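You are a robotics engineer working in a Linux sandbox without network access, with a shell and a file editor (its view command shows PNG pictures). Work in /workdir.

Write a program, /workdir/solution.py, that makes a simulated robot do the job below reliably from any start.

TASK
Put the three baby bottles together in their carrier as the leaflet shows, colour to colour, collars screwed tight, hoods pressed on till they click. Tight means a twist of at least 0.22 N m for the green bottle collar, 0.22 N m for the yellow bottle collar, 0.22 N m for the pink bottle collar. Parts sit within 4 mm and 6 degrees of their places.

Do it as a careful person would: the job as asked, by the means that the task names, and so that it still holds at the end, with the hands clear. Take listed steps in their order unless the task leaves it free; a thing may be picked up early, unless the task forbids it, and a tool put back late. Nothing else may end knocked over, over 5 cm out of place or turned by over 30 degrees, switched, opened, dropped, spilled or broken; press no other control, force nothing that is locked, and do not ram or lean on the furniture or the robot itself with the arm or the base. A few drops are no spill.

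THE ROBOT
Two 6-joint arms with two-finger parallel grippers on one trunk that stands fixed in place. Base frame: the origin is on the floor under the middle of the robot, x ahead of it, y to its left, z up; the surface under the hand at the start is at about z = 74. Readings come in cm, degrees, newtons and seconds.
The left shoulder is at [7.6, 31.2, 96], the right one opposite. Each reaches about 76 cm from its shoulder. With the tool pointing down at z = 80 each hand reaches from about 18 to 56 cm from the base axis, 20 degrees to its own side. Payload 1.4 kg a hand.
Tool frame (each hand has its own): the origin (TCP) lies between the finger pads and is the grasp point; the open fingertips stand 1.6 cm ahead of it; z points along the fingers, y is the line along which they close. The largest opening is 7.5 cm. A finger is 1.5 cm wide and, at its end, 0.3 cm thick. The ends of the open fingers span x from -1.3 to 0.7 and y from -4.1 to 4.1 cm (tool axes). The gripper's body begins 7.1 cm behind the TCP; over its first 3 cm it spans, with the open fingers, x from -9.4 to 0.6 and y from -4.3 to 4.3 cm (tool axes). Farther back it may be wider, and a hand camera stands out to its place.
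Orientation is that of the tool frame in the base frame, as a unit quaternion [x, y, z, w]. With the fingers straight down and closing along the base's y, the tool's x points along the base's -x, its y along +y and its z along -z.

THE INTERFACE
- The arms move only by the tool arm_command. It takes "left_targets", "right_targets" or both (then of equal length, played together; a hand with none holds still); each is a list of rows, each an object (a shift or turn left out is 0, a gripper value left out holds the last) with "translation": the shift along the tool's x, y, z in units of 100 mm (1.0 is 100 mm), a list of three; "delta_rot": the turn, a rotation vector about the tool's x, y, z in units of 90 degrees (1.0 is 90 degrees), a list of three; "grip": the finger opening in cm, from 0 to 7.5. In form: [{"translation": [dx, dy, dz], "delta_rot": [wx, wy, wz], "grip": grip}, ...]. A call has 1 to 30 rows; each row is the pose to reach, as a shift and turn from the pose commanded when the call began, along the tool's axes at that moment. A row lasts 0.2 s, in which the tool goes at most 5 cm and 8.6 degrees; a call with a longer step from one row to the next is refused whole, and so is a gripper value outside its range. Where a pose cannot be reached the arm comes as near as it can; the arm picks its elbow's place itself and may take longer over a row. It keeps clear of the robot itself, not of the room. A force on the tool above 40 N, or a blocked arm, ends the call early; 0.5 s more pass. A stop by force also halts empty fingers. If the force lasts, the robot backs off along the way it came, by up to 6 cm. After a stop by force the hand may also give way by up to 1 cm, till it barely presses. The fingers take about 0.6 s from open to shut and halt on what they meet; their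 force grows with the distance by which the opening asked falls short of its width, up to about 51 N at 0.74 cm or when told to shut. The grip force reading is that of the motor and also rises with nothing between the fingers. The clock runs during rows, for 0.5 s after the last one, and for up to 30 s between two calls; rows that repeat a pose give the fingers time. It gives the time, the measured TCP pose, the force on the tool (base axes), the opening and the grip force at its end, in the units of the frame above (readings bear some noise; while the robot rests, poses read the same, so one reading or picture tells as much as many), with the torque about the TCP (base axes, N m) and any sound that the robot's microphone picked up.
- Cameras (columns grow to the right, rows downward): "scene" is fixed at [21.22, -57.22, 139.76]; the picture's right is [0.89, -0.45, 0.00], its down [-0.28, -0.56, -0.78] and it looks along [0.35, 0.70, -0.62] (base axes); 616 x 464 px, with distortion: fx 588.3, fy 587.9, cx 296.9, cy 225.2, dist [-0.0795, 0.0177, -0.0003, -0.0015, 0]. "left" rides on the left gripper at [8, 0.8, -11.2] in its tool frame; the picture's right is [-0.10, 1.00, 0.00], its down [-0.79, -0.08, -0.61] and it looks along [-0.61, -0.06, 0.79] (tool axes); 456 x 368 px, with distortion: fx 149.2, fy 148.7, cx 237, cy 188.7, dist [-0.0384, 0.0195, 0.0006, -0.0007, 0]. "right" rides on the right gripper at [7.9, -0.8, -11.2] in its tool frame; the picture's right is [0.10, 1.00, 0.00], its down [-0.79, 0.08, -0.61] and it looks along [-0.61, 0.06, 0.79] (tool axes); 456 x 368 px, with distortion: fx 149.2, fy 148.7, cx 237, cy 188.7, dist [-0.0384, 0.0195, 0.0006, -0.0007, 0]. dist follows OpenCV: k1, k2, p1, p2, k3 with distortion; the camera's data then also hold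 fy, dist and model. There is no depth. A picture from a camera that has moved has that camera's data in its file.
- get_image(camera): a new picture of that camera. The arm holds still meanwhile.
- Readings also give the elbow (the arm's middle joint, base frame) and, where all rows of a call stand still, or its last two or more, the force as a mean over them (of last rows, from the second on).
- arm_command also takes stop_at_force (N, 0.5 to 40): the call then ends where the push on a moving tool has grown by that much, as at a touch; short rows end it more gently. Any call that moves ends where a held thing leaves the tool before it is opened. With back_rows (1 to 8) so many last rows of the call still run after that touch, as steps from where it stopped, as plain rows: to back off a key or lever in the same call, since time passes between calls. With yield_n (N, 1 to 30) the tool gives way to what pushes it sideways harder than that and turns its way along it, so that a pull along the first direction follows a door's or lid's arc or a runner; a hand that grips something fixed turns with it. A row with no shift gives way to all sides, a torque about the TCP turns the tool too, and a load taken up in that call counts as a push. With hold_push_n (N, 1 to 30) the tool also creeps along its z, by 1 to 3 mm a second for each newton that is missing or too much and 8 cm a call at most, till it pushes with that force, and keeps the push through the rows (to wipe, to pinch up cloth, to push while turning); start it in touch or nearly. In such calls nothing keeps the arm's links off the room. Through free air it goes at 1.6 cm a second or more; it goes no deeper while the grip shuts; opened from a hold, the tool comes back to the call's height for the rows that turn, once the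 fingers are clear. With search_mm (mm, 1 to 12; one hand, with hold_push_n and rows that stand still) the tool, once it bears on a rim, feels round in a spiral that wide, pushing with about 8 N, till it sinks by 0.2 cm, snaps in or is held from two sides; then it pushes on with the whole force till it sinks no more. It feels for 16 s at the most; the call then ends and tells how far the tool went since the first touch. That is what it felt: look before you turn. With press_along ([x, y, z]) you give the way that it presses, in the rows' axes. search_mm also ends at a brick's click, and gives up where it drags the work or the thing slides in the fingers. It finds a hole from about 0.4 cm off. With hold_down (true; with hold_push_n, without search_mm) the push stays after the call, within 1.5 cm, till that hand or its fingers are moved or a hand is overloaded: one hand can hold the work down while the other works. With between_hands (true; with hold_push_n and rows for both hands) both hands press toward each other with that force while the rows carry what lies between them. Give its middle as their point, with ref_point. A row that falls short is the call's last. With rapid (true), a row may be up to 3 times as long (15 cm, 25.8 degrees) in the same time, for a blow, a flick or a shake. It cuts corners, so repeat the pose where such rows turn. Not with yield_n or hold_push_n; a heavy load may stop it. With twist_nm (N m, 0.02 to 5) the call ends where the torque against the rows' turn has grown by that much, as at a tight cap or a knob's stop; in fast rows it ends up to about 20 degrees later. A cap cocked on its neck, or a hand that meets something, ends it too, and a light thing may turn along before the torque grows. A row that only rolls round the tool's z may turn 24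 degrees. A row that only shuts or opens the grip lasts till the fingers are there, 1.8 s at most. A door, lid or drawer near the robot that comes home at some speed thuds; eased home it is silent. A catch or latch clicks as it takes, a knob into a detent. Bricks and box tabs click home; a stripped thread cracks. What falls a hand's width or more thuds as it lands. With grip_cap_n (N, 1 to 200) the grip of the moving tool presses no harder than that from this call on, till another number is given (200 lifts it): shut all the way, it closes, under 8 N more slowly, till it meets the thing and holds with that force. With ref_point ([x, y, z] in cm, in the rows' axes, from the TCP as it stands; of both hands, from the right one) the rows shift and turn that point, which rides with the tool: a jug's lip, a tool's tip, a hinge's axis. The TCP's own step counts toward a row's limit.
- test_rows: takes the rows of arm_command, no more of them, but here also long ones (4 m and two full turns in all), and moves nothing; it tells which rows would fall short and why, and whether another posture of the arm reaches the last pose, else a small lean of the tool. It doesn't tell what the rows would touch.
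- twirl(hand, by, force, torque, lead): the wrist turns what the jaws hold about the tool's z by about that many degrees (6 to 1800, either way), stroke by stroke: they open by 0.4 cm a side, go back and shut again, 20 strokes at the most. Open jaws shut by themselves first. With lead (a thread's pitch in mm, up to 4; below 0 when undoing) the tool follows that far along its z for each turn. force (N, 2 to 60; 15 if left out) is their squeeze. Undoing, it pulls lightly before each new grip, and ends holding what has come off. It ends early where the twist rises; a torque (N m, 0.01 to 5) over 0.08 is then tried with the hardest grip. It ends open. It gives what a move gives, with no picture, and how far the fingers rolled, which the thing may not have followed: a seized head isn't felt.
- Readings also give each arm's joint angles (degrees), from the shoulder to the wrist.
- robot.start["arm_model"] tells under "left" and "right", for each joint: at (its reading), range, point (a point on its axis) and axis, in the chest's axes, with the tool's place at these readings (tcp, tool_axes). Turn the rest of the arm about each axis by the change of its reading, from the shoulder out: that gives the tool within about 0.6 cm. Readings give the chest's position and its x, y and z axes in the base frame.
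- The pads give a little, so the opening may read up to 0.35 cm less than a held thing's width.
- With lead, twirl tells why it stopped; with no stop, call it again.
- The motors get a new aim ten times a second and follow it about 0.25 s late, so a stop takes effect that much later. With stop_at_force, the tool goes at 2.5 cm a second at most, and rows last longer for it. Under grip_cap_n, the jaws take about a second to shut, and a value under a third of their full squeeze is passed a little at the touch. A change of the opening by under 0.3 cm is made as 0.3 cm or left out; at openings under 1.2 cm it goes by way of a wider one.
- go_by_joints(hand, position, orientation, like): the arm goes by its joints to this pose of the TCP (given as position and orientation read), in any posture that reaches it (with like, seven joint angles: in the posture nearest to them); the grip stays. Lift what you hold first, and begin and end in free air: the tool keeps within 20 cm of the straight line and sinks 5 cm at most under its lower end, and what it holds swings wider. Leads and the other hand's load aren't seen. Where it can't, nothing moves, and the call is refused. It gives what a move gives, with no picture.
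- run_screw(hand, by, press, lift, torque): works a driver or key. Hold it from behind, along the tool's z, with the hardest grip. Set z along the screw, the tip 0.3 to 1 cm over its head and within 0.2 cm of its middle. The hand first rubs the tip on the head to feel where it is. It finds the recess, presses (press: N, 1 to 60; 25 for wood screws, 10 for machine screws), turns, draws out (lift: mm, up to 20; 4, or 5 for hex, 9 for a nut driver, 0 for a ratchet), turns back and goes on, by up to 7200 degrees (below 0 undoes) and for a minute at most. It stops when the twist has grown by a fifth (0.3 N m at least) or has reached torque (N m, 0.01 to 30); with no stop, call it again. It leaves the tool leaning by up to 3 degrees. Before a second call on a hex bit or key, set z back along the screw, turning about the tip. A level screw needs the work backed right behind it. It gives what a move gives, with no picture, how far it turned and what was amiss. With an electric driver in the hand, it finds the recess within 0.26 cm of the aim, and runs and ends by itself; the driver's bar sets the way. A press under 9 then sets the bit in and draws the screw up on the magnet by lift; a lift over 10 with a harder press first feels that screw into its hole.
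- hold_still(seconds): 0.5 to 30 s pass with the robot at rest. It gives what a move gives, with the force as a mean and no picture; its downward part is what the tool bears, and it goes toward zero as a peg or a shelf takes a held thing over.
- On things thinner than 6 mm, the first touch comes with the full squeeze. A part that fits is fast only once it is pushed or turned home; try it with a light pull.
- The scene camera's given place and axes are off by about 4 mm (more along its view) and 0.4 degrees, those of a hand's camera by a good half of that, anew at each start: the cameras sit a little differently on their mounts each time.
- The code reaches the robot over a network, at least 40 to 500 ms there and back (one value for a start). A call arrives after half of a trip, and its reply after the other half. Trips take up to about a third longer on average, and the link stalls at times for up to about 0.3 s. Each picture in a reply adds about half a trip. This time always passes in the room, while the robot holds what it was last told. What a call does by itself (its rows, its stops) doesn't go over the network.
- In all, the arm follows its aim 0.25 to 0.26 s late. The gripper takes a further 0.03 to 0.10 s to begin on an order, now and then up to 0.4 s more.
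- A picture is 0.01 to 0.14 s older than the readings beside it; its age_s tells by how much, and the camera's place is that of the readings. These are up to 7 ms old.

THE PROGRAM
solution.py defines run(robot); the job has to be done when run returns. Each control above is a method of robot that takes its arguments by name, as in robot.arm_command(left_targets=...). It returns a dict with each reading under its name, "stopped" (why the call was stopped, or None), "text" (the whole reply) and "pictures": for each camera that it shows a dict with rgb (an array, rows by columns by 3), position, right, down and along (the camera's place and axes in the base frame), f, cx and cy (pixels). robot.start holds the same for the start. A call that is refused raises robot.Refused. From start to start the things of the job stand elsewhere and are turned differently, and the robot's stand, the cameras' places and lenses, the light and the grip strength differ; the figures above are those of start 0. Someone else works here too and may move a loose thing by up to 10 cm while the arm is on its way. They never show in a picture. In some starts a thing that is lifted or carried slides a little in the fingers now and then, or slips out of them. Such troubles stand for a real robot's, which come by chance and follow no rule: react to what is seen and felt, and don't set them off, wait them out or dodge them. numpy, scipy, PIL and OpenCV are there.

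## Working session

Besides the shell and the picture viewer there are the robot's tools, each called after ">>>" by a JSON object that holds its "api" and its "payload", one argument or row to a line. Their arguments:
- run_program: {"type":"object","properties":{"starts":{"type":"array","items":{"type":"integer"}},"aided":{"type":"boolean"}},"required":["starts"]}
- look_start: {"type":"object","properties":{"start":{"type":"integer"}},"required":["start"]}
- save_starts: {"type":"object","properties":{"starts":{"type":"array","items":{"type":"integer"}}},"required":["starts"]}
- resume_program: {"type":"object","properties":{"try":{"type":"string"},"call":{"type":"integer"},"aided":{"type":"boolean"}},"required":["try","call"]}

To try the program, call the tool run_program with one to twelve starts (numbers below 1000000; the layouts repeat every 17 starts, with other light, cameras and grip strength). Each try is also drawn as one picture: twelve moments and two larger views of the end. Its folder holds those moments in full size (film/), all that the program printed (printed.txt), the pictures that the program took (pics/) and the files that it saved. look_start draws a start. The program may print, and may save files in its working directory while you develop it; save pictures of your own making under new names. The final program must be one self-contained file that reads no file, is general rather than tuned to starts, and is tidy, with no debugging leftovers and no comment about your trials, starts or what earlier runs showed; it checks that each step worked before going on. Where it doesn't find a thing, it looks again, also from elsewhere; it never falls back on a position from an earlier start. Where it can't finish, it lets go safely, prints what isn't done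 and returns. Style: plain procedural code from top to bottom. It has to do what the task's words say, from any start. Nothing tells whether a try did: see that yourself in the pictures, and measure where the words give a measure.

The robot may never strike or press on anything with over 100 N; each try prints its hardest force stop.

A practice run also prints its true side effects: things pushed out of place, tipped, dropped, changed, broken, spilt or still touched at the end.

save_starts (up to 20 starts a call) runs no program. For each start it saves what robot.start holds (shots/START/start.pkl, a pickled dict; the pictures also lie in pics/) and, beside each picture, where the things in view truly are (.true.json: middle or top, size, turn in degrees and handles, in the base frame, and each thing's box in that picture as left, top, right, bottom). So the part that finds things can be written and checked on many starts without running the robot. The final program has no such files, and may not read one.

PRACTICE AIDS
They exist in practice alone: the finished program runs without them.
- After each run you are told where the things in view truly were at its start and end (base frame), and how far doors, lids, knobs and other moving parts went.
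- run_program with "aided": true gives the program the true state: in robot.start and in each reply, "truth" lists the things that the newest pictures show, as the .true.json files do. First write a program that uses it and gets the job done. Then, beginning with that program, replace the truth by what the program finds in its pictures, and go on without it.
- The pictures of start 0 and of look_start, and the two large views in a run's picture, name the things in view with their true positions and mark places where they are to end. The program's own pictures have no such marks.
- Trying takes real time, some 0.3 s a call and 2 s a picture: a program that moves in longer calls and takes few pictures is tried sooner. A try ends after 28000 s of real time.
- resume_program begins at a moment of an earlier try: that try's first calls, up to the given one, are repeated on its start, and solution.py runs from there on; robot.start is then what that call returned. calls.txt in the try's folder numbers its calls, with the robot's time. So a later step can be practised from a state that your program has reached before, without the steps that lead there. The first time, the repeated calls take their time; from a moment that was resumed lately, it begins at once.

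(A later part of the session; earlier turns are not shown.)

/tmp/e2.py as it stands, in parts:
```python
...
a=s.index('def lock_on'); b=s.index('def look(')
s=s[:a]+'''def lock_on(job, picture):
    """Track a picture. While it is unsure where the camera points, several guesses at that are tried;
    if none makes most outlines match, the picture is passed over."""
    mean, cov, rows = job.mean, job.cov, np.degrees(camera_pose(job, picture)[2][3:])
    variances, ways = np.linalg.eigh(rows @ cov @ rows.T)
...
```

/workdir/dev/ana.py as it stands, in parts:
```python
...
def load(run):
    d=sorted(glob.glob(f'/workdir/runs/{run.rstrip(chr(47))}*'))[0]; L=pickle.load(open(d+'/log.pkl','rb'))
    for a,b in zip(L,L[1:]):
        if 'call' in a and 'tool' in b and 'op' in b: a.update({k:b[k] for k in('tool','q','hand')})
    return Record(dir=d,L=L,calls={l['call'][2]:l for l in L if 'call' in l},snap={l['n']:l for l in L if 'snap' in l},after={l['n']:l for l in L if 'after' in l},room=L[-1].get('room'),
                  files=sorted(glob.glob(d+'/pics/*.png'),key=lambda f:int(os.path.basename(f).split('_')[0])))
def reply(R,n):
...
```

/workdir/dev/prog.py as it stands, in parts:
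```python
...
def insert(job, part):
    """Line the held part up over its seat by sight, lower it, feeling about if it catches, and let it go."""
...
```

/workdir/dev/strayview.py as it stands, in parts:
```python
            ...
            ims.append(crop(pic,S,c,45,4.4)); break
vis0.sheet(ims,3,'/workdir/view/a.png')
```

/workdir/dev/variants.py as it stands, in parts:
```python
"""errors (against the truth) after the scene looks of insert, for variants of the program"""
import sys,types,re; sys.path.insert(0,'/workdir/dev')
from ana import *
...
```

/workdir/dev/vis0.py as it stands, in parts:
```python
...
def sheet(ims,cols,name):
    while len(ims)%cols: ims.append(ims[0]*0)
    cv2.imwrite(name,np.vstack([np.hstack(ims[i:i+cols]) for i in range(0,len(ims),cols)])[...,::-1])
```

>>> {"api": "run_program", "payload": {
  "starts": [1004,1006,1008,1010,1012,1013,1014,1015,1016,1017,1019,1020]
}}

```text
start 1004: the program ran to its end; ended at 1516 s after 746 calls; force stops 0; side effects: none; picture: runs/059_start1004/film.png
truly, at the start (base frame, cm): bottle carrier middle [42.8, 2.8, 75.9], turned -83.0 degrees; green sleeved bottle middle [25.2, 27.3, 79.6], turned -7.0 degrees; vent tube middle [33.3, 29.8, 79.3], turned -90.0 degrees; teat middle [25.4, 4.4, 76.1], turned 5.0 degrees; yellow sleeved bottle middle [23.0, 16.6, 79.6], turned 94.0 degrees; vent tube middle [39.8, 29.8, 79.3], turned -90.0 degrees; teat middle [30.6, -34.3, 76.1], turned -47.0 degrees; pink sleeved bottle middle [31.4, 16.1, 79.6], turned 139.0 degrees; vent tube middle [46.3, 29.8, 79.3], turned -90.0 degrees; teat middle [54.1, 8.9, 76.1], turned 173.0 degrees; green bottle collar middle [64.1, -30.1, 75.3], turned -81.0 degrees; green bottle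 hood middle [30.6, -24.5, 76.0], turned 22.0 degrees; yellow bottle collar middle [32.5, -4.8, 75.3], turned -117.0 degrees; yellow bottle hood middle [56.7, -4.6, 76.0], turned 32.0 degrees; pink bottle collar middle [44.4, -29.7, 75.3], turned 9.0 degrees; pink bottle hood middle [24.4, -14.0, 76.0], turned -140.0 degrees
truly, at the end (base frame, cm): bottle carrier middle [42.9, 2.8, 75.9], turned -83.0 degrees; green sleeved bottle middle [41.9, 10.7, 80.3], turned -64.0 degrees; vent tube middle [44.0, -5.1, 81.9], turned -152.0 degrees; yellow sleeved bottle middle [43.1, 2.8, 80.3], turned 98.0 degrees; vent tube middle [43.1, 2.8, 81.9], turned -141.0 degrees; pink sleeved bottle middle [43.9, -5.0, 80.3], turned 115.0 degrees; green bottle collar middle [41.9, 10.7, 86.2], turned 80.0 degrees; green bottle hood middle [41.9, 10.7, 88.9], turned 51.0 degrees; yellow bottle collar middle [43.1, 2.8, 86.2], turned 10.0 degrees; yellow bottle hood middle [43.1, 2.8, 88.9], turned 46.0 degrees; pink bottle collar middle [43.9, -5.0, 86.2], turned 145.0 degrees; pink bottle hood middle [43.9, -5.0, 88.9], turned 174.0 degrees; drying stand middle [39.8, 29.8, 76.5], turned -90.0 degrees; teal baby t-shirt middle [44.0, -70.7, 76.0], its own corners (two of the hem, then the upper outer ends) [[41.7, -72.0, 74.1], [36.6, -64.7, 75.0], [39.9, -68.5, 74.8], [51.9, -77.4, 74.1]], the middle of its top edge [44.2, -59.0, 74.2], 32% lying open
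All three bottles are put together.

start 1006: the program ran to its end; ended at 1748 s after 840 calls; force stops 0; side effects: none; picture: runs/059_start1006/film.png
truly, at the start (base frame, cm): bottle carrier middle [44.0, 11.5, 75.9], turned -168.0 degrees; green sleeved bottle middle [49.5, 30.6, 79.6], turned -100.0 degrees; vent tube middle [27.9, 41.2, 79.3], turned -126.0 degrees; teat middle [43.6, -13.6, 76.1], turned 110.0 degrees; yellow sleeved bottle middle [40.0, -1.8, 79.6], turned 80.0 degrees; vent tube middle [33.2, 37.4, 79.3], turned -126.0 degrees; teat middle [46.9, -19.6, 76.1], turned -110.0 degrees; pink sleeved bottle middle [23.6, 18.7, 79.6], turned 159.0 degrees; vent tube middle [38.4, 33.7, 79.3], turned -126.0 degrees; teat middle [31.8, -29.7, 76.1], turned -70.0 degrees; green bottle collar middle [53.8, -33.2, 75.3], turned 91.0 degrees; green bottle hood middle [31.6, -17.1, 76.0], turned 79.0 degrees; yellow bottle collar middle [51.0, -5.3, 75.3], turned 173.0 degrees; yellow bottle hood middle [29.0, -39.6, 76.0], turned 102.0 degrees; pink bottle collar middle [26.2, 2.4, 75.3], turned -146.0 degrees; pink bottle hood middle [24.8, -7.4, 76.0], turned -172.0 degrees
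truly, at the end (base frame, cm): bottle carrier middle [44.1, 11.5, 75.9], turned -168.0 degrees; green sleeved bottle middle [52.0, 13.1, 80.3], turned -128.0 degrees; vent tube middle [52.1, 13.2, 81.9], turned -173.0 degrees; yellow sleeved bottle middle [44.1, 11.6, 80.3], turned 79.0 degrees; vent tube middle [44.0, 11.6, 81.9], turned 175.0 degrees; pink sleeved bottle middle [36.4, 9.8, 80.3], turned 147.0 degrees; green bottle collar middle [52.0, 13.1, 86.2], turned -128.0 degrees; green bottle hood middle [52.0, 13.1, 88.9], turned 124.0 degrees; yellow bottle collar middle [44.1, 11.6, 86.2], turned -78.0 degrees; yellow bottle hood middle [44.1, 11.6, 88.9], turned -151.0 degrees; pink bottle collar middle [36.4, 9.8, 86.2], turned 16.0 degrees; pink bottle hood middle [36.4, 9.8, 88.9], turned -98.0 degrees; drying stand middle [33.2, 37.4, 76.5], turned -126.0 degrees; teal baby t-shirt middle [44.0, -70.7, 76.0], its own corners (two of the hem, then the upper outer ends) [[41.7, -72.0, 74.1], [36.6, -64.7, 75.0], [39.9, -68.6, 74.8], [51.9, -77.4, 74.1]], the middle of its top edge [44.2, -59.0, 74.2], 32% lying open
Trouble: the white teat does not sit right
All three bottles are put together.

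start 1008: the program ran to its end; ended at 1663 s after 855 calls; force stops 0; side effects: none; picture: runs/059_start1008/film.png
truly, at the start (base frame, cm): bottle carrier middle [41.8, 11.2, 75.9], turned 9.0 degrees; green sleeved bottle middle [42.3, 29.6, 79.6], turned -118.0 degrees; vent tube middle [32.3, 43.2, 79.3], turned -88.0 degrees; teat middle [23.6, 21.1, 76.1], turned -151.0 degrees; yellow sleeved bottle middle [39.2, 54.4, 79.6], turned -145.0 degrees; vent tube middle [38.8, 43.4, 79.3], turned -88.0 degrees; teat middle [61.8, -8.8, 76.1], turned -8.0 degrees; pink sleeved bottle middle [52.6, 24.3, 79.6], turned -79.0 degrees; vent tube middle [45.3, 43.6, 79.3], turned -88.0 degrees; teat middle [32.2, 30.2, 76.1], turned -74.0 degrees; green bottle collar middle [48.8, -15.3, 75.3], turned -100.0 degrees; green bottle hood middle [35.0, -2.7, 76.0], turned -145.0 degrees; yellow bottle collar middle [20.7, 3.0, 75.3], turned 40.0 degrees; yellow bottle hood middle [32.3, -12.5, 76.0], turned -61.0 degrees; pink bottle collar middle [48.5, -1.7, 75.3], turned -27.0 degrees; pink bottle hood middle [24.3, -20.8, 76.0], turned -176.0 degrees
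truly, at the end (base frame, cm): bottle carrier middle [42.0, 11.2, 75.9], turned 9.0 degrees; green sleeved bottle middle [34.0, 10.0, 80.3], turned -159.0 degrees; yellow sleeved bottle middle [42.0, 11.2, 80.3], turned 152.0 degrees; vent tube middle [42.0, 11.3, 81.9], turned -147.0 degrees; pink sleeved bottle middle [50.0, 12.5, 80.3], turned -111.0 degrees; vent tube middle [34.0, 10.0, 81.9], turned -137.0 degrees; green bottle collar middle [34.0, 10.0, 86.2], turned 35.0 degrees; green bottle hood middle [34.0, 10.0, 88.9], turned -118.0 degrees; yellow bottle collar middle [42.0, 11.2, 86.2], turned -92.0 degrees; yellow bottle hood middle [42.0, 11.2, 88.9], turned -16.0 degrees; pink bottle collar middle [50.0, 12.5, 86.2], turned 79.0 degrees; pink bottle hood middle [50.0, 12.5, 88.9], turned -118.0 degrees; drying stand middle [38.9, 43.4, 76.5], turned -88.0 degrees; teal baby t-shirt middle [44.0, -60.7, 76.0], its own corners (two of the hem, then the upper outer ends) [[41.7, -62.0, 74.1], [36.6, -54.7, 75.0], [39.9, -58.5, 74.8], [51.9, -67.4, 74.1]], the middle of its top edge [44.2, -49.0, 74.2], 32% lying open
Trouble: the left hand does not reach so far
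Trouble: the blue vent can not be seated as it is held
Trouble: the left arm was stopped: stopped in row 6 (left hand): the held thing left the tool; the commanded pose is now the measured one
Trouble: the white teat does not sit right
All three bottles are put together.

start 1010: the program ran to its end; ended at 1598 s after 922 calls; force stops 0; side effects: none; picture: runs/059_start1010/film.png
truly, at the start (base frame, cm): bottle carrier middle [53.0, 10.0, 75.9], turned -90.0 degrees; green sleeved bottle middle [38.1, 32.1, 79.6], turned -151.0 degrees; vent tube middle [49.5, 38.5, 79.3], turned -107.0 degrees; teat middle [34.8, 19.1, 76.1], turned -100.0 degrees; yellow sleeved bottle middle [46.5, 53.3, 79.6], turned 154.0 degrees; vent tube middle [55.7, 36.6, 79.3], turned -107.0 degrees; teat middle [67.4, -17.8, 76.1], turned -175.0 degrees; pink sleeved bottle middle [62.7, 23.7, 79.6], turned -89.0 degrees; vent tube middle [62.0, 34.7, 79.3], turned -107.0 degrees; teat middle [63.6, 10.5, 76.1], turned 88.0 degrees; green bottle collar middle [38.2, 5.0, 75.3], turned 7.0 degrees; green bottle hood middle [62.7, 3.1, 76.0], turned -113.0 degrees; yellow bottle collar middle [42.1, -11.0, 75.3], turned -4.0 degrees; yellow bottle hood middle [50.7, -19.9, 76.0], turned 115.0 degrees; pink bottle collar middle [57.1, -9.3, 75.3], turned 73.0 degrees; pink bottle hood middle [40.0, -3.6, 76.0], turned -45.0 degrees
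truly, at the end (base frame, cm): bottle carrier middle [53.7, 10.0, 75.9], turned -92.0 degrees; green sleeved bottle middle [54.1, 18.0, 80.3], turned -176.0 degrees; vent tube middle [53.8, 9.9, 81.9], turned -142.0 degrees; yellow sleeved bottle middle [53.8, 10.0, 80.3], turned 97.0 degrees; vent tube middle [53.6, 1.9, 81.9], turned -164.0 degrees; pink sleeved bottle middle [53.5, 1.9, 80.3], turned -125.0 degrees; vent tube middle [54.1, 17.9, 81.9], turned -132.0 degrees; green bottle collar middle [54.1, 18.0, 86.2], turned 130.0 degrees; green bottle hood middle [54.1, 18.0, 88.9], turned -96.0 degrees; yellow bottle collar middle [53.8, 10.0, 86.2], turned 129.0 degrees; yellow bottle hood middle [53.8, 10.0, 88.9], turned 146.0 degrees; pink bottle collar middle [53.5, 1.9, 86.2], turned -147.0 degrees; pink bottle hood middle [53.5, 1.9, 88.9], turned -59.0 degrees; drying stand middle [55.8, 36.6, 76.5], turned -107.0 degrees; teal baby t-shirt middle [54.0, -65.7, 76.0], its own corners (two of the hem, then the upper outer ends) [[51.7, -67.0, 74.1], [46.6, -59.7, 75.0], [49.9, -63.6, 74.8], [61.9, -72.4, 74.1]], the middle of its top edge [54.2, -54.0, 74.2], 32% lying open
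Trouble: the white teat does not sit right
All three bottles are put together.

start 1012: the program ran to its end; ended at 1536 s after 830 calls; force stops 0; side effects: none; picture: runs/059_start1012/film.png
truly, at the start (base frame, cm): bottle carrier middle [37.8, 9.8, 75.9], turned -180.0 degrees; green sleeved bottle middle [48.7, 37.0, 79.6], turned 129.0 degrees; vent tube middle [26.0, 31.6, 79.3], turned -73.0 degrees; teat middle [20.2, -27.5, 76.1], turned -165.0 degrees; yellow sleeved bottle middle [27.6, 21.1, 79.6], turned -44.0 degrees; vent tube middle [32.2, 33.5, 79.3], turned -73.0 degrees; teat middle [44.2, -4.6, 76.1], turned 71.0 degrees; pink sleeved bottle middle [31.0, 48.0, 79.6], turned 20.0 degrees; vent tube middle [38.4, 35.4, 79.3], turned -73.0 degrees; teat middle [22.7, -0.9, 76.1], turned -159.0 degrees; green bottle collar middle [48.8, -13.6, 75.3], turned 14.0 degrees; green bottle hood middle [34.6, -18.8, 76.0], turned -147.0 degrees; yellow bottle collar middle [20.8, -38.7, 75.3], turned -141.0 degrees; yellow bottle hood middle [50.3, -28.3, 76.0], turned 97.0 degrees; pink bottle collar middle [53.8, -38.8, 75.3], turned -110.0 degrees; pink bottle hood middle [33.0, -40.1, 76.0], turned 91.0 degrees
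truly, at the end (base frame, cm): bottle carrier middle [37.9, 9.8, 75.9], turned -179.0 degrees; green sleeved bottle middle [46.0, 9.9, 80.3], turned 78.0 degrees; vent tube middle [46.0, 9.8, 81.9], turned -155.0 degrees; yellow sleeved bottle middle [38.0, 9.7, 80.3], turned -56.0 degrees; vent tube middle [37.9, 9.8, 81.9], turned -117.0 degrees; pink sleeved bottle middle [30.0, 9.8, 80.3], turned -68.0 degrees; vent tube middle [30.0, 9.8, 81.9], turned -120.0 degrees; green bottle collar middle [46.0, 9.9, 86.2], turned 137.0 degrees; green bottle hood middle [46.0, 9.9, 88.9], turned -103.0 degrees; yellow bottle collar middle [38.0, 9.7, 86.2], turned 51.0 degrees; yellow bottle hood middle [38.0, 9.7, 88.9], turned 143.0 degrees; pink bottle collar middle [30.0, 9.8, 86.2], turned 52.0 degrees; pink bottle hood middle [30.0, 9.8, 88.9], turned 152.0 degrees; drying stand middle [32.2, 33.4, 76.5], turned -73.0 degrees; teal baby t-shirt middle [39.0, -70.7, 76.0], its own corners (two of the hem, then the upper outer ends) [[36.7, -72.0, 74.1], [31.6, -64.7, 75.0], [34.9, -68.6, 74.8], [46.9, -77.4, 74.1]], the middle of its top edge [39.2, -59.0, 74.2], 32% lying open
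Trouble: the white teat does not sit right
All three bottles are put together.

start 1013: the program ran to its end; ended at 1345 s after 773 calls; force stops 0; side effects: none; picture: runs/059_start1013/film.png
truly, at the start (base frame, cm): bottle carrier middle [52.4, 21.4, 75.9], turned -102.0 degrees; green sleeved bottle middle [46.4, 44.6, 79.6], turned -172.0 degrees; vent tube middle [33.7, 57.3, 79.3], turned -90.0 degrees; teat middle [41.3, 22.8, 76.1], turned -61.0 degrees; yellow sleeved bottle middle [39.5, 31.9, 79.6], turned -179.0 degrees; vent tube middle [40.2, 57.3, 79.3], turned -90.0 degrees; teat middle [42.3, -20.8, 76.1], turned 136.0 degrees; pink sleeved bottle middle [58.9, 44.9, 79.6], turned -112.0 degrees; vent tube middle [46.7, 57.3, 79.3], turned -90.0 degrees; teat middle [50.6, -20.3, 76.1], turned 7.0 degrees; green bottle collar middle [63.7, 11.2, 75.3], turned 113.0 degrees; green bottle hood middle [37.4, 1.1, 76.0], turned 8.0 degrees; yellow bottle collar middle [63.6, -4.5, 75.3], turned 40.0 degrees; yellow bottle hood middle [40.2, 10.3, 76.0], turned -178.0 degrees; pink bottle collar middle [32.7, 13.5, 75.3], turned 77.0 degrees; pink bottle hood middle [53.6, -10.2, 76.0], turned 113.0 degrees
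truly, at the end (base frame, cm): bottle carrier middle [52.5, 21.4, 75.9], turned -102.0 degrees; green sleeved bottle middle [54.3, 29.3, 80.3], turned 145.0 degrees; vent tube middle [54.3, 29.3, 81.9], turned -151.0 degrees; yellow sleeved bottle middle [52.6, 21.4, 80.3], turned 149.0 degrees; vent tube middle [52.7, 21.5, 81.9], turned -144.0 degrees; pink sleeved bottle middle [50.9, 13.5, 80.3], turned -154.0 degrees; vent tube middle [50.9, 13.6, 81.9], turned -159.0 degrees; green bottle collar middle [54.3, 29.3, 86.2], turned 173.0 degrees; green bottle hood middle [54.3, 29.3, 88.9], turned 52.0 degrees; yellow bottle collar middle [52.6, 21.4, 86.2], turned 174.0 degrees; yellow bottle hood middle [52.6, 21.4, 88.9], turned -148.0 degrees; pink bottle collar middle [50.9, 13.5, 86.2], turned -167.0 degrees; pink bottle hood middle [50.9, 13.5, 88.9], turned 144.0 degrees; drying stand middle [40.4, 57.5, 76.5], turned -91.0 degrees; teal baby t-shirt middle [54.0, -50.7, 76.0], its own corners (two of the hem, then the upper outer ends) [[51.7, -52.0, 74.1], [46.6, -44.7, 75.0], [49.9, -48.6, 74.8], [61.9, -57.4, 74.1]], the middle of its top edge [54.2, -39.0, 74.2], 32% lying open
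All three bottles are put together.

start 1014: the program ran to its end; ended at 1689 s after 868 calls; force stops 0; side effects: none; picture: runs/059_start1014/film.png
truly, at the start (base frame, cm): bottle carrier middle [48.0, 10.0, 75.9], turned -90.0 degrees; green sleeved bottle middle [34.3, 28.9, 79.6], turned 122.0 degrees; vent tube middle [41.8, 44.6, 79.3], turned -98.0 degrees; teat middle [47.5, -7.9, 76.1], turned 147.0 degrees; yellow sleeved bottle middle [58.3, 17.3, 79.6], turned 59.0 degrees; vent tube middle [48.3, 43.7, 79.3], turned -98.0 degrees; teat middle [37.6, 16.9, 76.1], turned 48.0 degrees; pink sleeved bottle middle [37.8, 2.9, 79.6], turned 119.0 degrees; vent tube middle [54.7, 42.8, 79.3], turned -98.0 degrees; teat middle [29.9, -18.1, 76.1], turned 139.0 degrees; green bottle collar middle [30.7, -32.9, 75.3], turned -167.0 degrees; green bottle hood middle [37.1, -24.1, 76.0], turned -99.0 degrees; yellow bottle collar middle [36.5, -7.3, 75.3], turned -148.0 degrees; yellow bottle hood middle [57.8, 3.5, 76.0], turned -152.0 degrees; pink bottle collar middle [56.3, -10.8, 75.3], turned -127.0 degrees; pink bottle hood middle [51.0, -19.4, 76.0], turned 164.0 degrees
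truly, at the end (base frame, cm): bottle carrier middle [48.1, 9.9, 75.9], turned -90.0 degrees; green sleeved bottle middle [48.3, 17.9, 80.3], turned 89.0 degrees; vent tube middle [48.3, 1.8, 81.9], turned -162.0 degrees; yellow sleeved bottle middle [48.2, 9.9, 80.3], turned 28.0 degrees; vent tube middle [48.3, 17.9, 81.9], turned -134.0 degrees; pink sleeved bottle middle [48.3, 1.9, 80.3], turned 117.0 degrees; vent tube middle [48.2, 10.0, 81.9], turned -155.0 degrees; green bottle collar middle [48.3, 17.9, 86.2], turned 6.0 degrees; green bottle hood middle [48.3, 17.9, 88.9], turned -54.0 degrees; yellow bottle collar middle [48.2, 9.9, 86.2], turned -37.0 degrees; yellow bottle hood middle [48.2, 9.9, 88.9], turned 170.0 degrees; pink bottle collar middle [48.3, 1.9, 86.2], turned 6.0 degrees; pink bottle hood middle [48.3, 2.0, 88.9], turned -150.0 degrees; drying stand middle [48.3, 43.7, 76.5], turned -98.0 degrees; teal baby t-shirt middle [49.0, -65.7, 76.0], its own corners (two of the hem, then the upper outer ends) [[46.7, -67.0, 74.1], [41.6, -59.7, 75.0], [44.9, -63.6, 74.8], [56.9, -72.4, 74.1]], the middle of its top edge [49.2, -54.0, 74.2], 32% lying open
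Trouble: the green collar is not to be seen where it was
All three bottles are put together.

start 1015: the program ran to its end; ended at 1548 s after 865 calls; force stops 0; side effects: none; picture: runs/059_start1015/film.png
truly, at the start (base frame, cm): bottle carrier middle [53.0, 10.0, 75.9], turned -90.0 degrees; green sleeved bottle middle [63.1, 20.4, 79.6], turned -131.0 degrees; vent tube middle [47.1, 40.2, 79.3], turned -63.0 degrees; teat middle [42.2, 10.1, 76.1], turned 36.0 degrees; yellow sleeved bottle middle [36.6, 28.1, 79.6], turned -119.0 degrees; vent tube middle [52.9, 43.2, 79.3], turned -63.0 degrees; teat middle [61.0, 10.8, 76.1], turned 92.0 degrees; pink sleeved bottle middle [42.9, 2.1, 79.6], turned 56.0 degrees; vent tube middle [58.7, 46.2, 79.3], turned -63.0 degrees; teat middle [46.2, -27.0, 76.1], turned -89.0 degrees; green bottle collar middle [52.2, -34.1, 75.3], turned 155.0 degrees; green bottle hood middle [60.6, -24.8, 76.0], turned -2.0 degrees; yellow bottle collar middle [43.3, 17.2, 75.3], turned -5.0 degrees; yellow bottle hood middle [47.1, -9.0, 76.0], turned -3.0 degrees; pink bottle collar middle [38.9, -10.2, 75.3], turned -11.0 degrees; pink bottle hood middle [42.0, -20.5, 76.0], turned 101.0 degrees
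truly, at the end (base frame, cm): bottle carrier middle [53.3, 9.8, 75.9], turned -90.0 degrees; green sleeved bottle middle [53.4, 17.9, 80.3], turned -146.0 degrees; vent tube middle [53.5, 17.8, 81.9], turned -102.0 degrees; yellow sleeved bottle middle [53.4, 9.9, 80.3], turned -161.0 degrees; vent tube middle [53.3, 9.9, 81.9], turned -117.0 degrees; pink sleeved bottle middle [53.4, 1.8, 80.3], turned 49.0 degrees; vent tube middle [53.4, 1.8, 81.9], turned -107.0 degrees; green bottle collar middle [53.4, 17.9, 86.2], turned -46.0 degrees; green bottle hood middle [53.4, 17.9, 88.9], turned 73.0 degrees; yellow bottle collar middle [53.4, 9.9, 86.2], turned 66.0 degrees; yellow bottle hood middle [53.4, 9.9, 88.9], turned -15.0 degrees; pink bottle collar middle [53.4, 1.8, 86.2], turned 97.0 degrees; pink bottle hood middle [53.4, 1.8, 88.9], turned 117.0 degrees; drying stand middle [52.9, 43.2, 76.5], turned -63.0 degrees; teal baby t-shirt middle [54.0, -65.7, 76.0], its own corners (two of the hem, then the upper outer ends) [[51.7, -67.0, 74.1], [46.6, -59.7, 75.0], [49.9, -63.6, 74.8], [61.9, -72.4, 74.1]], the middle of its top edge [54.2, -54.0, 74.2], 32% lying open
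Trouble: the white teat does not sit right
All three bottles are put together.

start 1016: the program ran to its end; ended at 1581 s after 788 calls; force stops 0; side effects: none; picture: runs/059_start1016/film.png
truly, at the start (base frame, cm): bottle carrier middle [46.1, 16.6, 75.9], turned -85.0 degrees; green sleeved bottle middle [26.9, 34.1, 79.6], turned 56.0 degrees; vent tube middle [37.5, 45.5, 79.3], turned -90.0 degrees; teat middle [58.0, -19.7, 76.1], turned 152.0 degrees; yellow sleeved bottle middle [56.1, 57.8, 79.6], turned -157.0 degrees; vent tube middle [44.0, 45.5, 79.3], turned -90.0 degrees; teat middle [43.3, -0.3, 76.1], turned -134.0 degrees; pink sleeved bottle middle [56.4, 36.0, 79.6], turned -72.0 degrees; vent tube middle [50.5, 45.5, 79.3], turned -90.0 degrees; teat middle [57.2, 11.1, 76.1], turned 173.0 degrees; green bottle collar middle [41.4, -15.7, 75.3], turned 171.0 degrees; green bottle hood middle [52.6, -10.8, 76.0], turned 167.0 degrees; yellow bottle collar middle [33.0, 18.1, 75.3], turned -171.0 degrees; yellow bottle hood middle [53.4, -29.8, 76.0], turned 70.0 degrees; pink bottle collar middle [30.9, -15.2, 75.3], turned 92.0 degrees; pink bottle hood middle [35.7, 5.2, 76.0], turned 100.0 degrees
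truly, at the end (base frame, cm): bottle carrier middle [46.1, 16.6, 75.9], turned -85.0 degrees; green sleeved bottle middle [45.4, 24.5, 80.3], turned -6.0 degrees; vent tube middle [46.7, 8.8, 81.9], turned -167.0 degrees; yellow sleeved bottle middle [46.2, 16.6, 80.3], turned 120.0 degrees; vent tube middle [46.1, 16.7, 81.9], turned -176.0 degrees; pink sleeved bottle middle [46.7, 8.6, 80.3], turned -118.0 degrees; green bottle collar middle [45.4, 24.5, 86.2], turned -87.0 degrees; green bottle hood middle [45.4, 24.5, 88.9], turned -163.0 degrees; yellow bottle collar middle [46.2, 16.6, 86.2], turned -99.0 degrees; yellow bottle hood middle [46.2, 16.6, 88.9], turned 151.0 degrees; pink bottle collar middle [46.7, 8.6, 86.2], turned -140.0 degrees; pink bottle hood middle [46.7, 8.6, 88.9], turned 115.0 degrees; drying stand middle [44.1, 45.5, 76.5], turned -90.0 degrees; teal baby t-shirt middle [49.0, -60.7, 76.0], its own corners (two of the hem, then the upper outer ends) [[46.7, -62.0, 74.1], [41.6, -54.7, 75.0], [44.9, -58.5, 74.8], [56.9, -67.4, 74.1]], the middle of its top edge [49.2, -49.0, 74.2], 32% lying open
All three bottles are put together.

start 1017: the program ran to its end; ended at 1498 s after 787 calls; force stops 0; side effects: none; picture: runs/059_start1017/film.png
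truly, at the start (base frame, cm): bottle carrier middle [42.3, 15.5, 75.9], turned -89.0 degrees; green sleeved bottle middle [26.1, 29.4, 79.6], turned 20.0 degrees; vent tube middle [27.4, 39.3, 79.3], turned -92.0 degrees; teat middle [43.3, -3.2, 76.1], turned -129.0 degrees; yellow sleeved bottle middle [52.6, 36.4, 79.6], turned -179.0 degrees; vent tube middle [33.9, 39.1, 79.3], turned -92.0 degrees; teat middle [52.7, -12.9, 76.1], turned 90.0 degrees; pink sleeved bottle middle [52.9, 14.2, 79.6], turned -70.0 degrees; vent tube middle [40.4, 38.8, 79.3], turned -92.0 degrees; teat middle [46.5, -10.3, 76.1], turned -57.0 degrees; green bottle collar middle [27.8, -5.6, 75.3], turned -105.0 degrees; green bottle hood middle [53.9, 0.2, 76.0], turned -93.0 degrees; yellow bottle collar middle [30.8, -16.3, 75.3], turned 172.0 degrees; yellow bottle hood middle [39.7, -29.1, 76.0], turned -18.0 degrees; pink bottle collar middle [29.7, 14.0, 75.3], turned -75.0 degrees; pink bottle hood middle [29.7, -30.8, 76.0], turned 54.0 degrees
truly, at the end (base frame, cm): bottle carrier middle [42.3, 15.5, 75.9], turned -89.0 degrees; green sleeved bottle middle [42.2, 23.5, 80.3], turned -9.0 degrees; vent tube middle [42.6, 7.5, 81.9], turned -128.0 degrees; yellow sleeved bottle middle [42.4, 15.4, 80.3], turned 143.0 degrees; vent tube middle [42.4, 15.4, 81.9], turned -157.0 degrees; pink sleeved bottle middle [42.5, 7.5, 80.3], turned -94.0 degrees; green bottle collar middle [42.2, 23.5, 86.2], turned 55.0 degrees; green bottle hood middle [42.2, 23.5, 88.9], turned -111.0 degrees; yellow bottle collar middle [42.4, 15.4, 86.2], turned -68.0 degrees; yellow bottle hood middle [42.4, 15.4, 88.9], turned 43.0 degrees; pink bottle collar middle [42.5, 7.5, 86.2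], turned 47.0 degrees; pink bottle hood middle [42.5, 7.5, 88.9], turned 160.0 degrees; drying stand middle [34.0, 39.1, 76.5], turned -92.0 degrees; teal baby t-shirt middle [44.0, -60.7, 76.0], its own corners (two of the hem, then the upper outer ends) [[41.7, -62.0, 74.1], [36.6, -54.7, 75.0], [39.9, -58.5, 74.8], [51.9, -67.4, 74.1]], the middle of its top edge [44.2, -49.0, 74.2], 32% lying open
Trouble: the white teat does not sit right
Trouble: the white teat does not sit right
All three bottles are put together.

start 1019: the program ran to its end; ended at 1416 s after 767 calls; force stops 0; side effects: none; picture: runs/059_start1019/film.png
truly, at the start (base frame, cm): bottle carrier middle [43.0, 5.0, 75.9], turned -90.0 degrees; green sleeved bottle middle [32.2, 11.6, 79.6], turned 81.0 degrees; vent tube middle [27.2, 35.0, 79.3], turned -81.0 degrees; teat middle [35.1, -17.5, 76.1], turned 157.0 degrees; yellow sleeved bottle middle [63.3, 38.5, 79.6], turned 114.0 degrees; vent tube middle [33.6, 36.0, 79.3], turned -81.0 degrees; teat middle [42.4, -36.7, 76.1], turned 180.0 degrees; pink sleeved bottle middle [24.1, 13.0, 79.6], turned -71.0 degrees; vent tube middle [40.0, 37.0, 79.3], turned -81.0 degrees; teat middle [34.7, -10.8, 76.1], turned -17.0 degrees; green bottle collar middle [55.5, -19.0, 75.3], turned 172.0 degrees; green bottle hood middle [61.9, -32.2, 76.0], turned 138.0 degrees; yellow bottle collar middle [24.6, -20.1, 75.3], turned 13.0 degrees; yellow bottle hood middle [55.1, 3.2, 76.0], turned -71.0 degrees; pink bottle collar middle [24.0, -1.5, 75.3], turned -159.0 degrees; pink bottle hood middle [42.8, -17.9, 76.0], turned 168.0 degrees
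truly, at the end (base frame, cm): bottle carrier middle [43.0, 5.0, 75.9], turned -90.0 degrees; green sleeved bottle middle [43.1, 13.0, 80.3], turned 82.0 degrees; vent tube middle [43.1, 4.9, 81.9], turned -144.0 degrees; yellow sleeved bottle middle [43.1, 5.0, 80.3], turned 50.0 degrees; vent tube middle [43.1, 13.0, 81.9], turned -129.0 degrees; teat middle [43.1, -2.8, 88.1], turned -156.0 degrees; pink sleeved bottle middle [43.0, -2.9, 80.3], turned -117.0 degrees; vent tube middle [43.1, -2.9, 81.9], turned -164.0 degrees; green bottle collar middle [43.1, 13.0, 86.2], turned -61.0 degrees; green bottle hood middle [43.1, 13.0, 88.9], turned -164.0 degrees; yellow bottle collar middle [43.1, 5.0, 86.2], turned 152.0 degrees; yellow bottle hood middle [43.1, 5.0, 88.9], turned -89.0 degrees; pink bottle collar middle [43.0, -2.9, 86.2], turned -111.0 degrees; pink bottle hood middle [43.0, -2.9, 88.9], turned -146.0 degrees; drying stand middle [33.6, 36.0, 76.5], turned -81.0 degrees; teal baby t-shirt middle [44.0, -70.7, 76.0], its own corners (two of the hem, then the upper outer ends) [[41.7, -72.0, 74.1], [36.6, -64.7, 75.0], [39.9, -68.5, 74.8], [51.9, -77.4, 74.1]], the middle of its top edge [44.2, -59.0, 74.2], 32% lying open
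Trouble: the pink collar has moved
All three bottles are put together.

start 1020: the program ran to its end; ended at 1384 s after 773 calls; force stops 0; side effects: none; picture: runs/059_start1020/film.png
truly, at the start (base frame, cm): bottle carrier middle [46.8, 16.6, 75.9], turned -94.0 degrees; green sleeved bottle middle [30.2, 36.8, 79.6], turned 136.0 degrees; vent tube middle [44.1, 54.0, 79.3], turned -124.0 degrees; teat middle [70.2, -11.4, 76.1], turned -161.0 degrees; yellow sleeved bottle middle [34.9, 24.6, 79.6], turned 127.0 degrees; vent tube middle [49.4, 50.3, 79.3], turned -124.0 degrees; teat middle [43.9, -8.5, 76.1], turned -168.0 degrees; pink sleeved bottle middle [45.5, 34.2, 79.6], turned 1.0 degrees; vent tube middle [54.8, 46.6, 79.3], turned -124.0 degrees; teat middle [57.9, 15.2, 76.1], turned 32.0 degrees; green bottle collar middle [59.4, 7.8, 75.3], turned 24.0 degrees; green bottle hood middle [36.4, 4.2, 76.0], turned -42.0 degrees; yellow bottle collar middle [35.6, 13.7, 75.3], turned 121.0 degrees; yellow bottle hood middle [32.0, -8.0, 76.0], turned -63.0 degrees; pink bottle collar middle [59.4, -11.5, 75.3], turned -70.0 degrees; pink bottle hood middle [58.1, -2.9, 76.0], turned 66.0 degrees
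truly, at the end (base frame, cm): bottle carrier middle [46.8, 16.7, 75.9], turned -94.0 degrees; green sleeved bottle middle [47.3, 24.8, 80.3], turned 109.0 degrees; vent tube middle [47.4, 24.8, 81.9], turned -139.0 degrees; yellow sleeved bottle middle [46.8, 16.8, 80.3], turned 113.0 degrees; pink sleeved bottle middle [46.2, 8.8, 80.3], turned -56.0 degrees; vent tube middle [46.2, 8.8, 81.9], turned -180.0 degrees; green bottle collar middle [47.3, 24.8, 86.2], turned 173.0 degrees; green bottle hood middle [47.3, 24.8, 88.9], turned 1.0 degrees; yellow bottle collar middle [46.8, 16.8, 86.2], turned -63.0 degrees; yellow bottle hood middle [46.8, 16.8, 88.9], turned -48.0 degrees; pink bottle collar middle [46.2, 8.8, 86.2], turned 65.0 degrees; pink bottle hood middle [46.2, 8.8, 88.9], turned 81.0 degrees; teal baby t-shirt middle [49.0, -55.7, 76.0], its own corners (two of the hem, then the upper outer ends) [[46.7, -57.0, 74.1], [41.6, -49.7, 75.0], [44.9, -53.6, 74.8], [56.9, -62.4, 74.1]], the middle of its top edge [49.2, -44.0, 74.2], 32% lying open; drying stand middle [49.4, 50.4, 76.5], turned -125.0 degrees
Trouble: the pink hood has moved
All three bottles are put together.
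```

```bash
cd /workdir; cat > dev/proof.py <<'E'
"""hand pictures from over the carrier: before the first teat, and before the first hood"""
import sys,glob,os,cv2,numpy as np; sys.path.insert(0,'/workdir/dev'); import vis0
A=[];B=[]
for d in sorted(glob.glob(f'/workdir/runs/{sys.argv[1]}_*')):
    fs=sorted(glob.glob(d+'/pics/*.png'),key=lambda f:int(os.path.basename(f).split('_')[0])); num=lambda f:int(os.path.basename(f).split('_')[0])
    pairs=[b for a,b in zip(fs,fs[1:]) if 'scene' in a and 'scene' not in b and num(b)==num(a)+1]
    for L,f in ((A,pairs[6+('1008' in d)]),(B,pairs[-3])):
        im=cv2.imread(f)[20:240,110:360,::-1]; im=cv2.resize(im,None,fx=1.5,fy=1.5,interpolation=cv2.INTER_CUBIC)
        cv2.putText(im,d.split('start')[1]+' '+str(num(f)),(5,20),0,.6,(255,255,255),2); L.append(im)
vis0.sheet(A,4,'/workdir/view/a.png'); vis0.sheet(B,4,'/workdir/view/b.png')
E
python3 dev/proof.py 059
```

```text
(no output)
```

View /workdir/view/a.png

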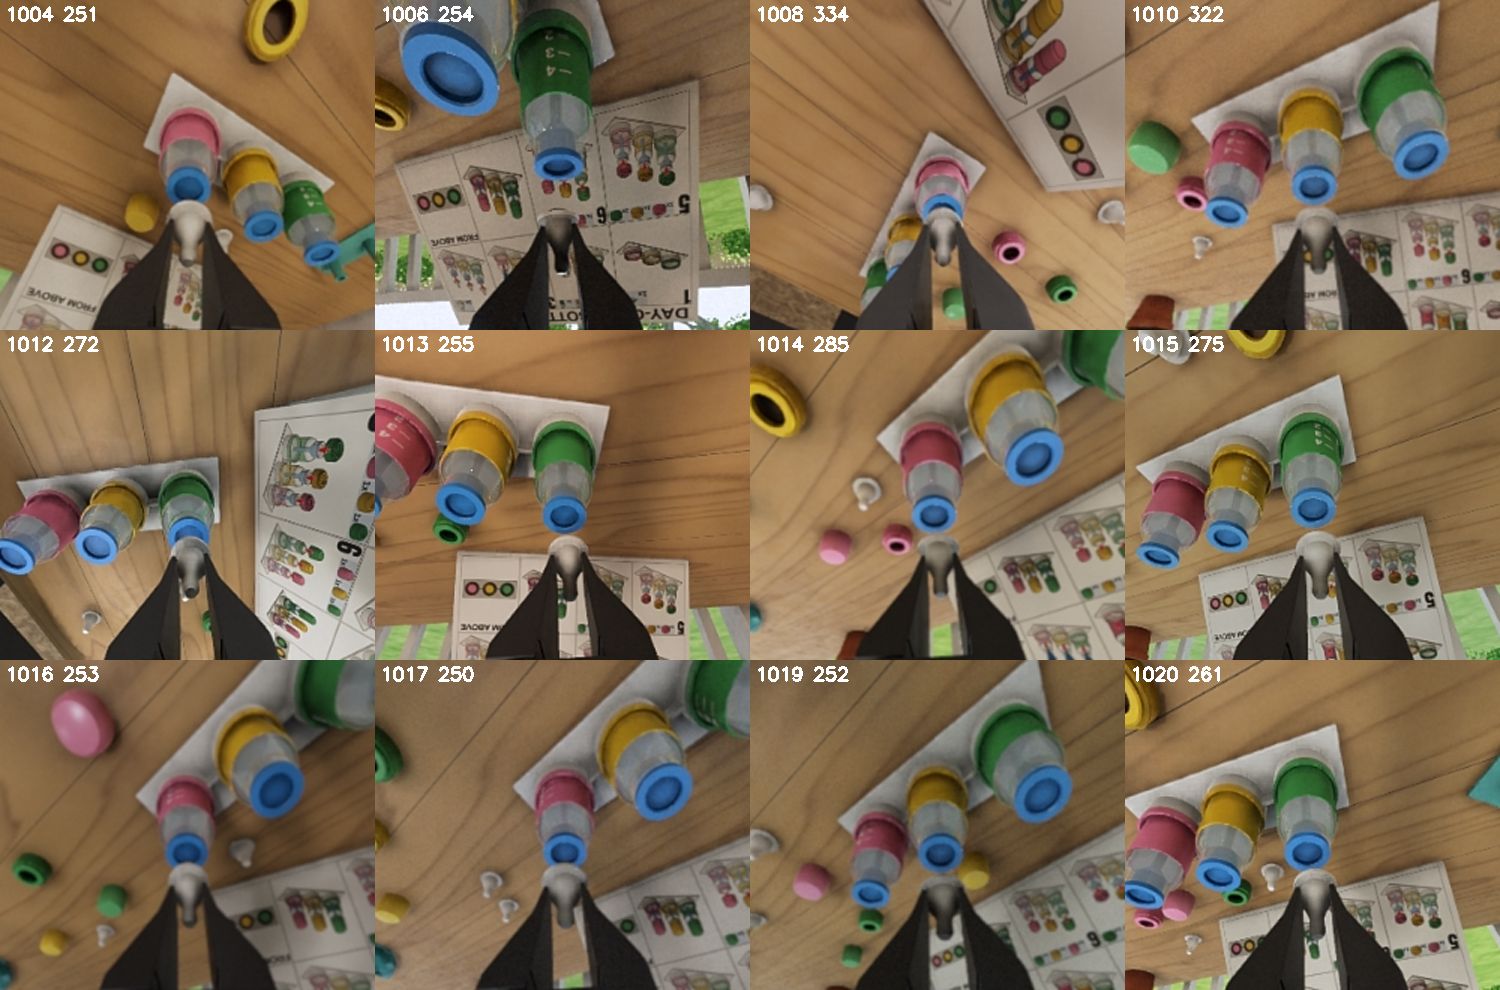

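View /workdir/view/b.png

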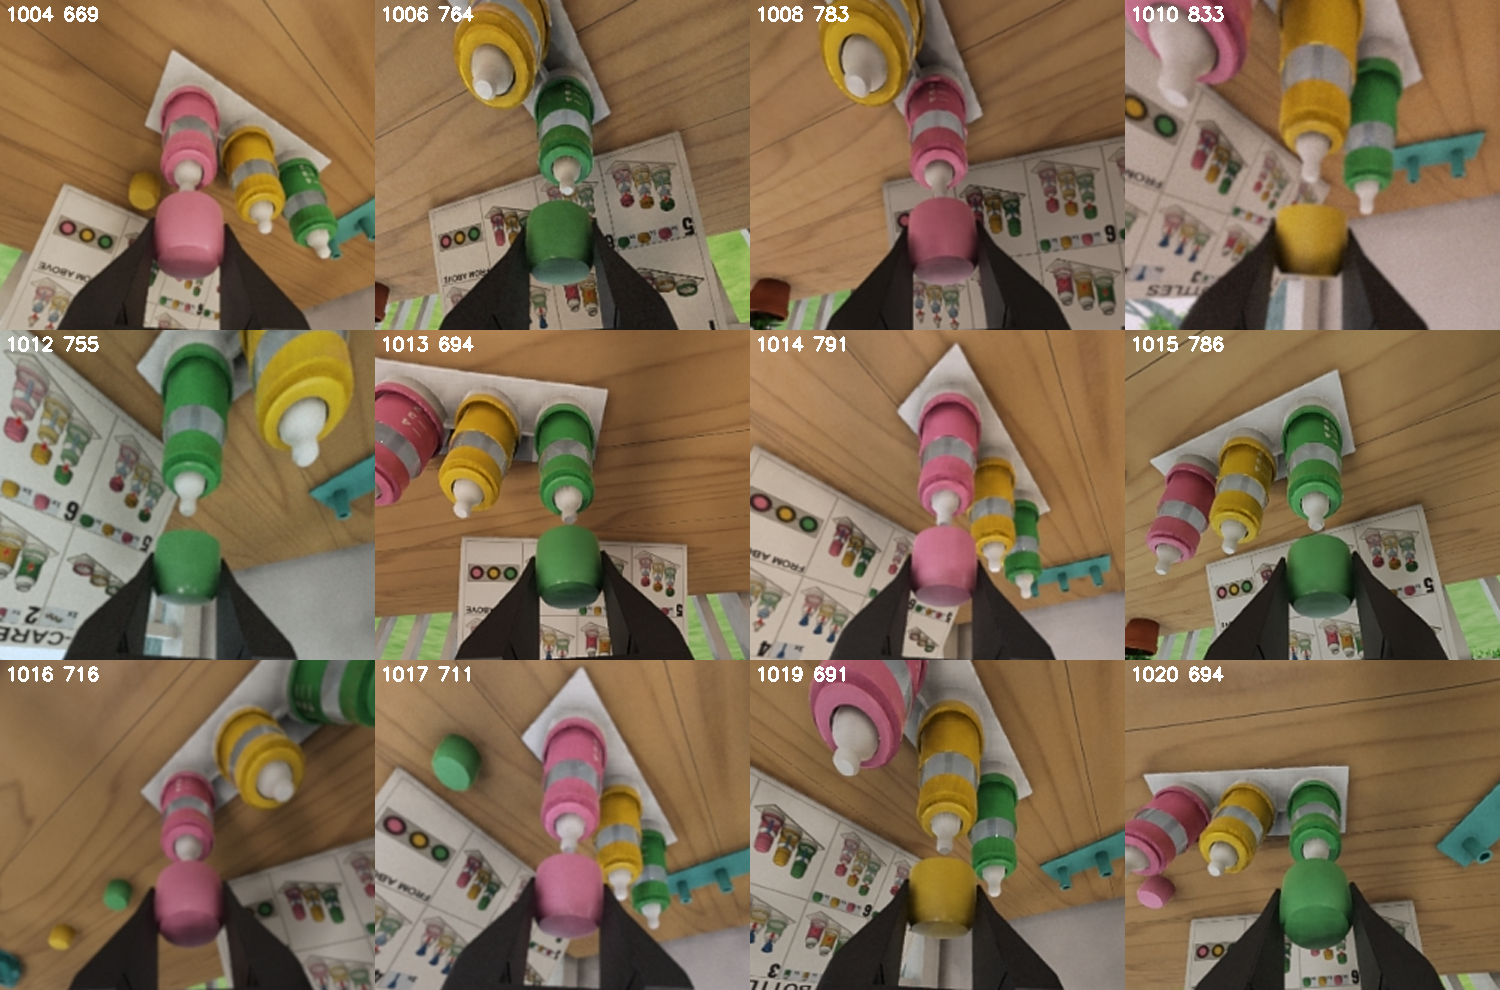

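```bash
cd /workdir; cat > dev/proof2.py <<'E'
"""hand pictures from over the carrier: before the last teat, and before the last hood"""
import sys,glob,os,cv2,numpy as np; sys.path.insert(0,'/workdir/dev'); import vis0
A=[]
for s in sys.argv[2:]:
    d=f'/workdir/runs/{sys.argv[1]}_start{s}'
    fs=sorted(glob.glob(d+'/pics/*.png'),key=lambda f:int(os.path.basename(f).split('_')[0])); num=lambda f:int(os.path.basename(f).split('_')[0])
    pairs=[b for a,b in zip(fs,fs[1:]) if 'scene' in a and 'scene' not in b and num(b)==num(a)+1]
    for f in (pairs[-7],pairs[-1]):
        im=cv2.imread(f)[20:240,110:360,::-1].copy()
        cv2.putText(im,s+' '+str(num(f)),(5,20),0,.6,(255,255,255),2); A.append(im)
vis0.sheet(A,6,'/workdir/view/a.png')
E
python3 dev/proof2.py 059 1006 1008 1012 1013 1014 1016 1017 1020 1010; ls runs/059_start1008/pics/*.png | xargs -n1 basename | awk -F_ '$1>95 && $1<340' | tr '\n' ' '
```

```text
099_left.png 113_left.png 114_scene.png 116_left.png 120_left.png 126_left.png 127_scene.png 130_scene.png 131_left.png 134_left.png 146_left.png 147_scene.png 149_left.png 152_left.png 158_left.png 159_scene.png 162_scene.png 163_left.png 166_left.png 180_left.png 181_scene.png 183_left.png 186_left.png 192_left.png 193_scene.png 197_scene.png 198_left.png 204_left.png 223_left.png 225_left.png 228_left.png 237_scene.png 239_left.png 241_left.png 243_left.png 245_left.png 249_right.png 251_right.png 253_right.png 255_right.png 259_left.png 262_left.png 267_left.png 268_scene.png 272_scene.png 273_left.png 275_left.png 286_left.png 287_scene.png 289_left.png 292_left.png 297_left.png 298_scene.png 301_scene.png 302_left.png 305_left.png 316_left.png 317_scene.png 321_left.png 324_left.png 329_left.png 330_scene.png 333_scene.png 334_left.png 337_left.png 
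```

View /workdir/view/a.png

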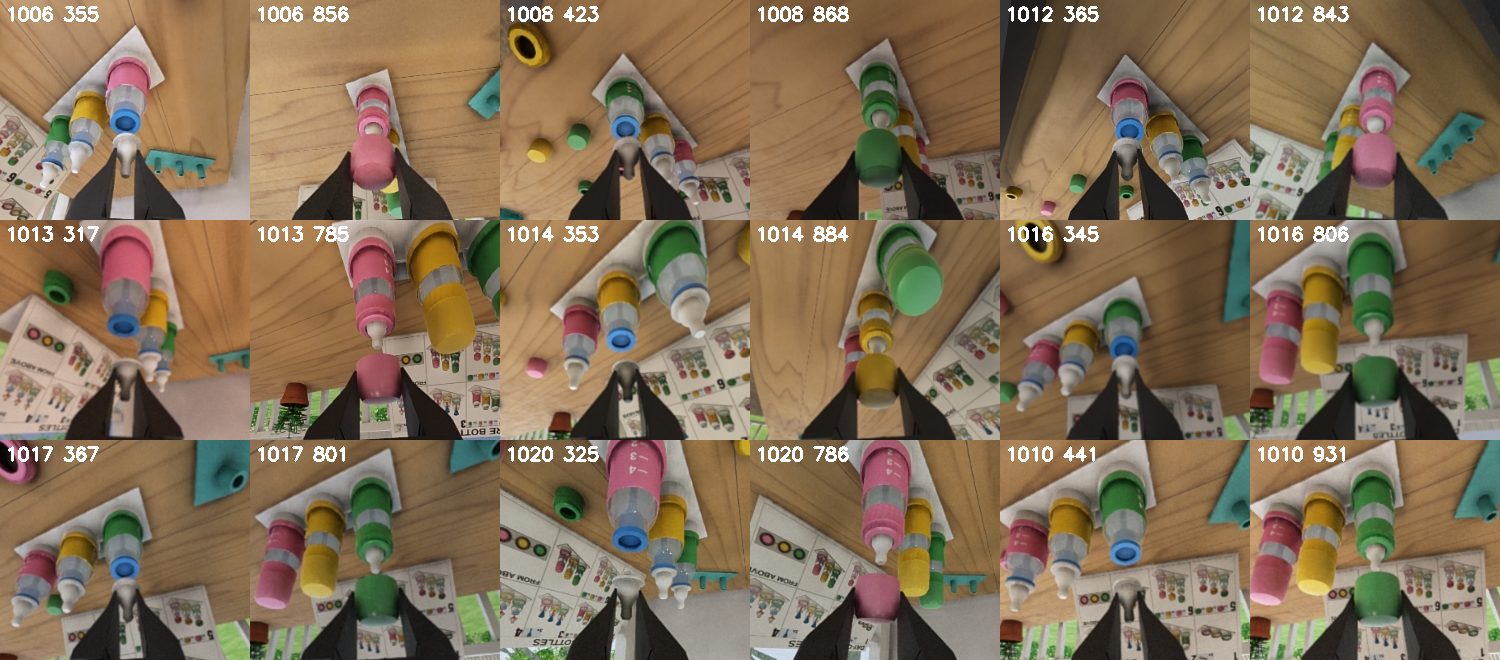

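```bash
cd /workdir; python3 - <<'E'
import sys,cv2; sys.path.insert(0,'dev'); import vis0
A=[]
for n in ['192_left','198_left','204_left','223_left','225_left','228_left','237_scene','259_left','262_left','267_left','273_left','286_left']:
    im=cv2.imread(f'runs/059_start1008/pics/{n}.png')[...,::-1]
    im=cv2.resize(im[40:300,90:390] if 'left' in n else im,(375,325),interpolation=cv2.INTER_CUBIC); cv2.putText(im,n,(5,20),0,.6,(255,255,255),2); A.append(im)
vis0.sheet(A,4,'/workdir/view/a.png')
E
sed -n 165,225p runs/059_start1008/calls.txt | tr '\n' ';'
```

```text
165 333.1 s get_image;166 335.4 s arm_command;167 339.2 s arm_command;168 341.0 s arm_command;169 341.3 s get_image;170 341.9 s get_image;171 343.3 s arm_command;172 344.6 s arm_command;173 346.5 s arm_command;174 350.3 s arm_command;175 352.1 s arm_command;176 352.4 s get_image;177 355.9 s arm_command;178 357.6 s arm_command;179 359.6 s arm_command;180 361.6 s arm_command;181 363.6 s arm_command;182 365.5 s arm_command;183 367.5 s arm_command;184 369.5 s arm_command;185 371.4 s arm_command;186 373.4 s arm_command;187 375.4 s arm_command;188 377.3 s arm_command;189 378.3 s arm_command;190 379.7 s arm_command;191 381.5 s arm_command;192 384.1 s arm_command;193 384.3 s get_image;194 388.3 s arm_command;195 388.6 s get_image;196 391.4 s arm_command;197 394.4 s arm_command;198 394.7 s get_image;199 396.9 s arm_command;200 399.6 s arm_command;201 401.4 s arm_command;202 404.3 s arm_command;203 405.5 s arm_command;204 408.4 s arm_command;205 410.2 s arm_command;206 410.5 s get_image;207 413.7 s arm_command;208 413.9 s get_image;209 417.1 s arm_command;210 417.4 s get_image;211 421.0 s arm_command;212 421.2 s get_image;213 424.2 s arm_command;214 424.5 s get_image;215 429.6 s arm_command;216 432.5 s arm_command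;217 432.8 s get_image;218 435.9 s arm_command;219 436.2 s get_image;220 439.8 s arm_command;221 440.0 s get_image;222 443.0 s arm_command;223 443.2 s get_image;224 458.9 s arm_command;225 461.8 s arm_command;
```

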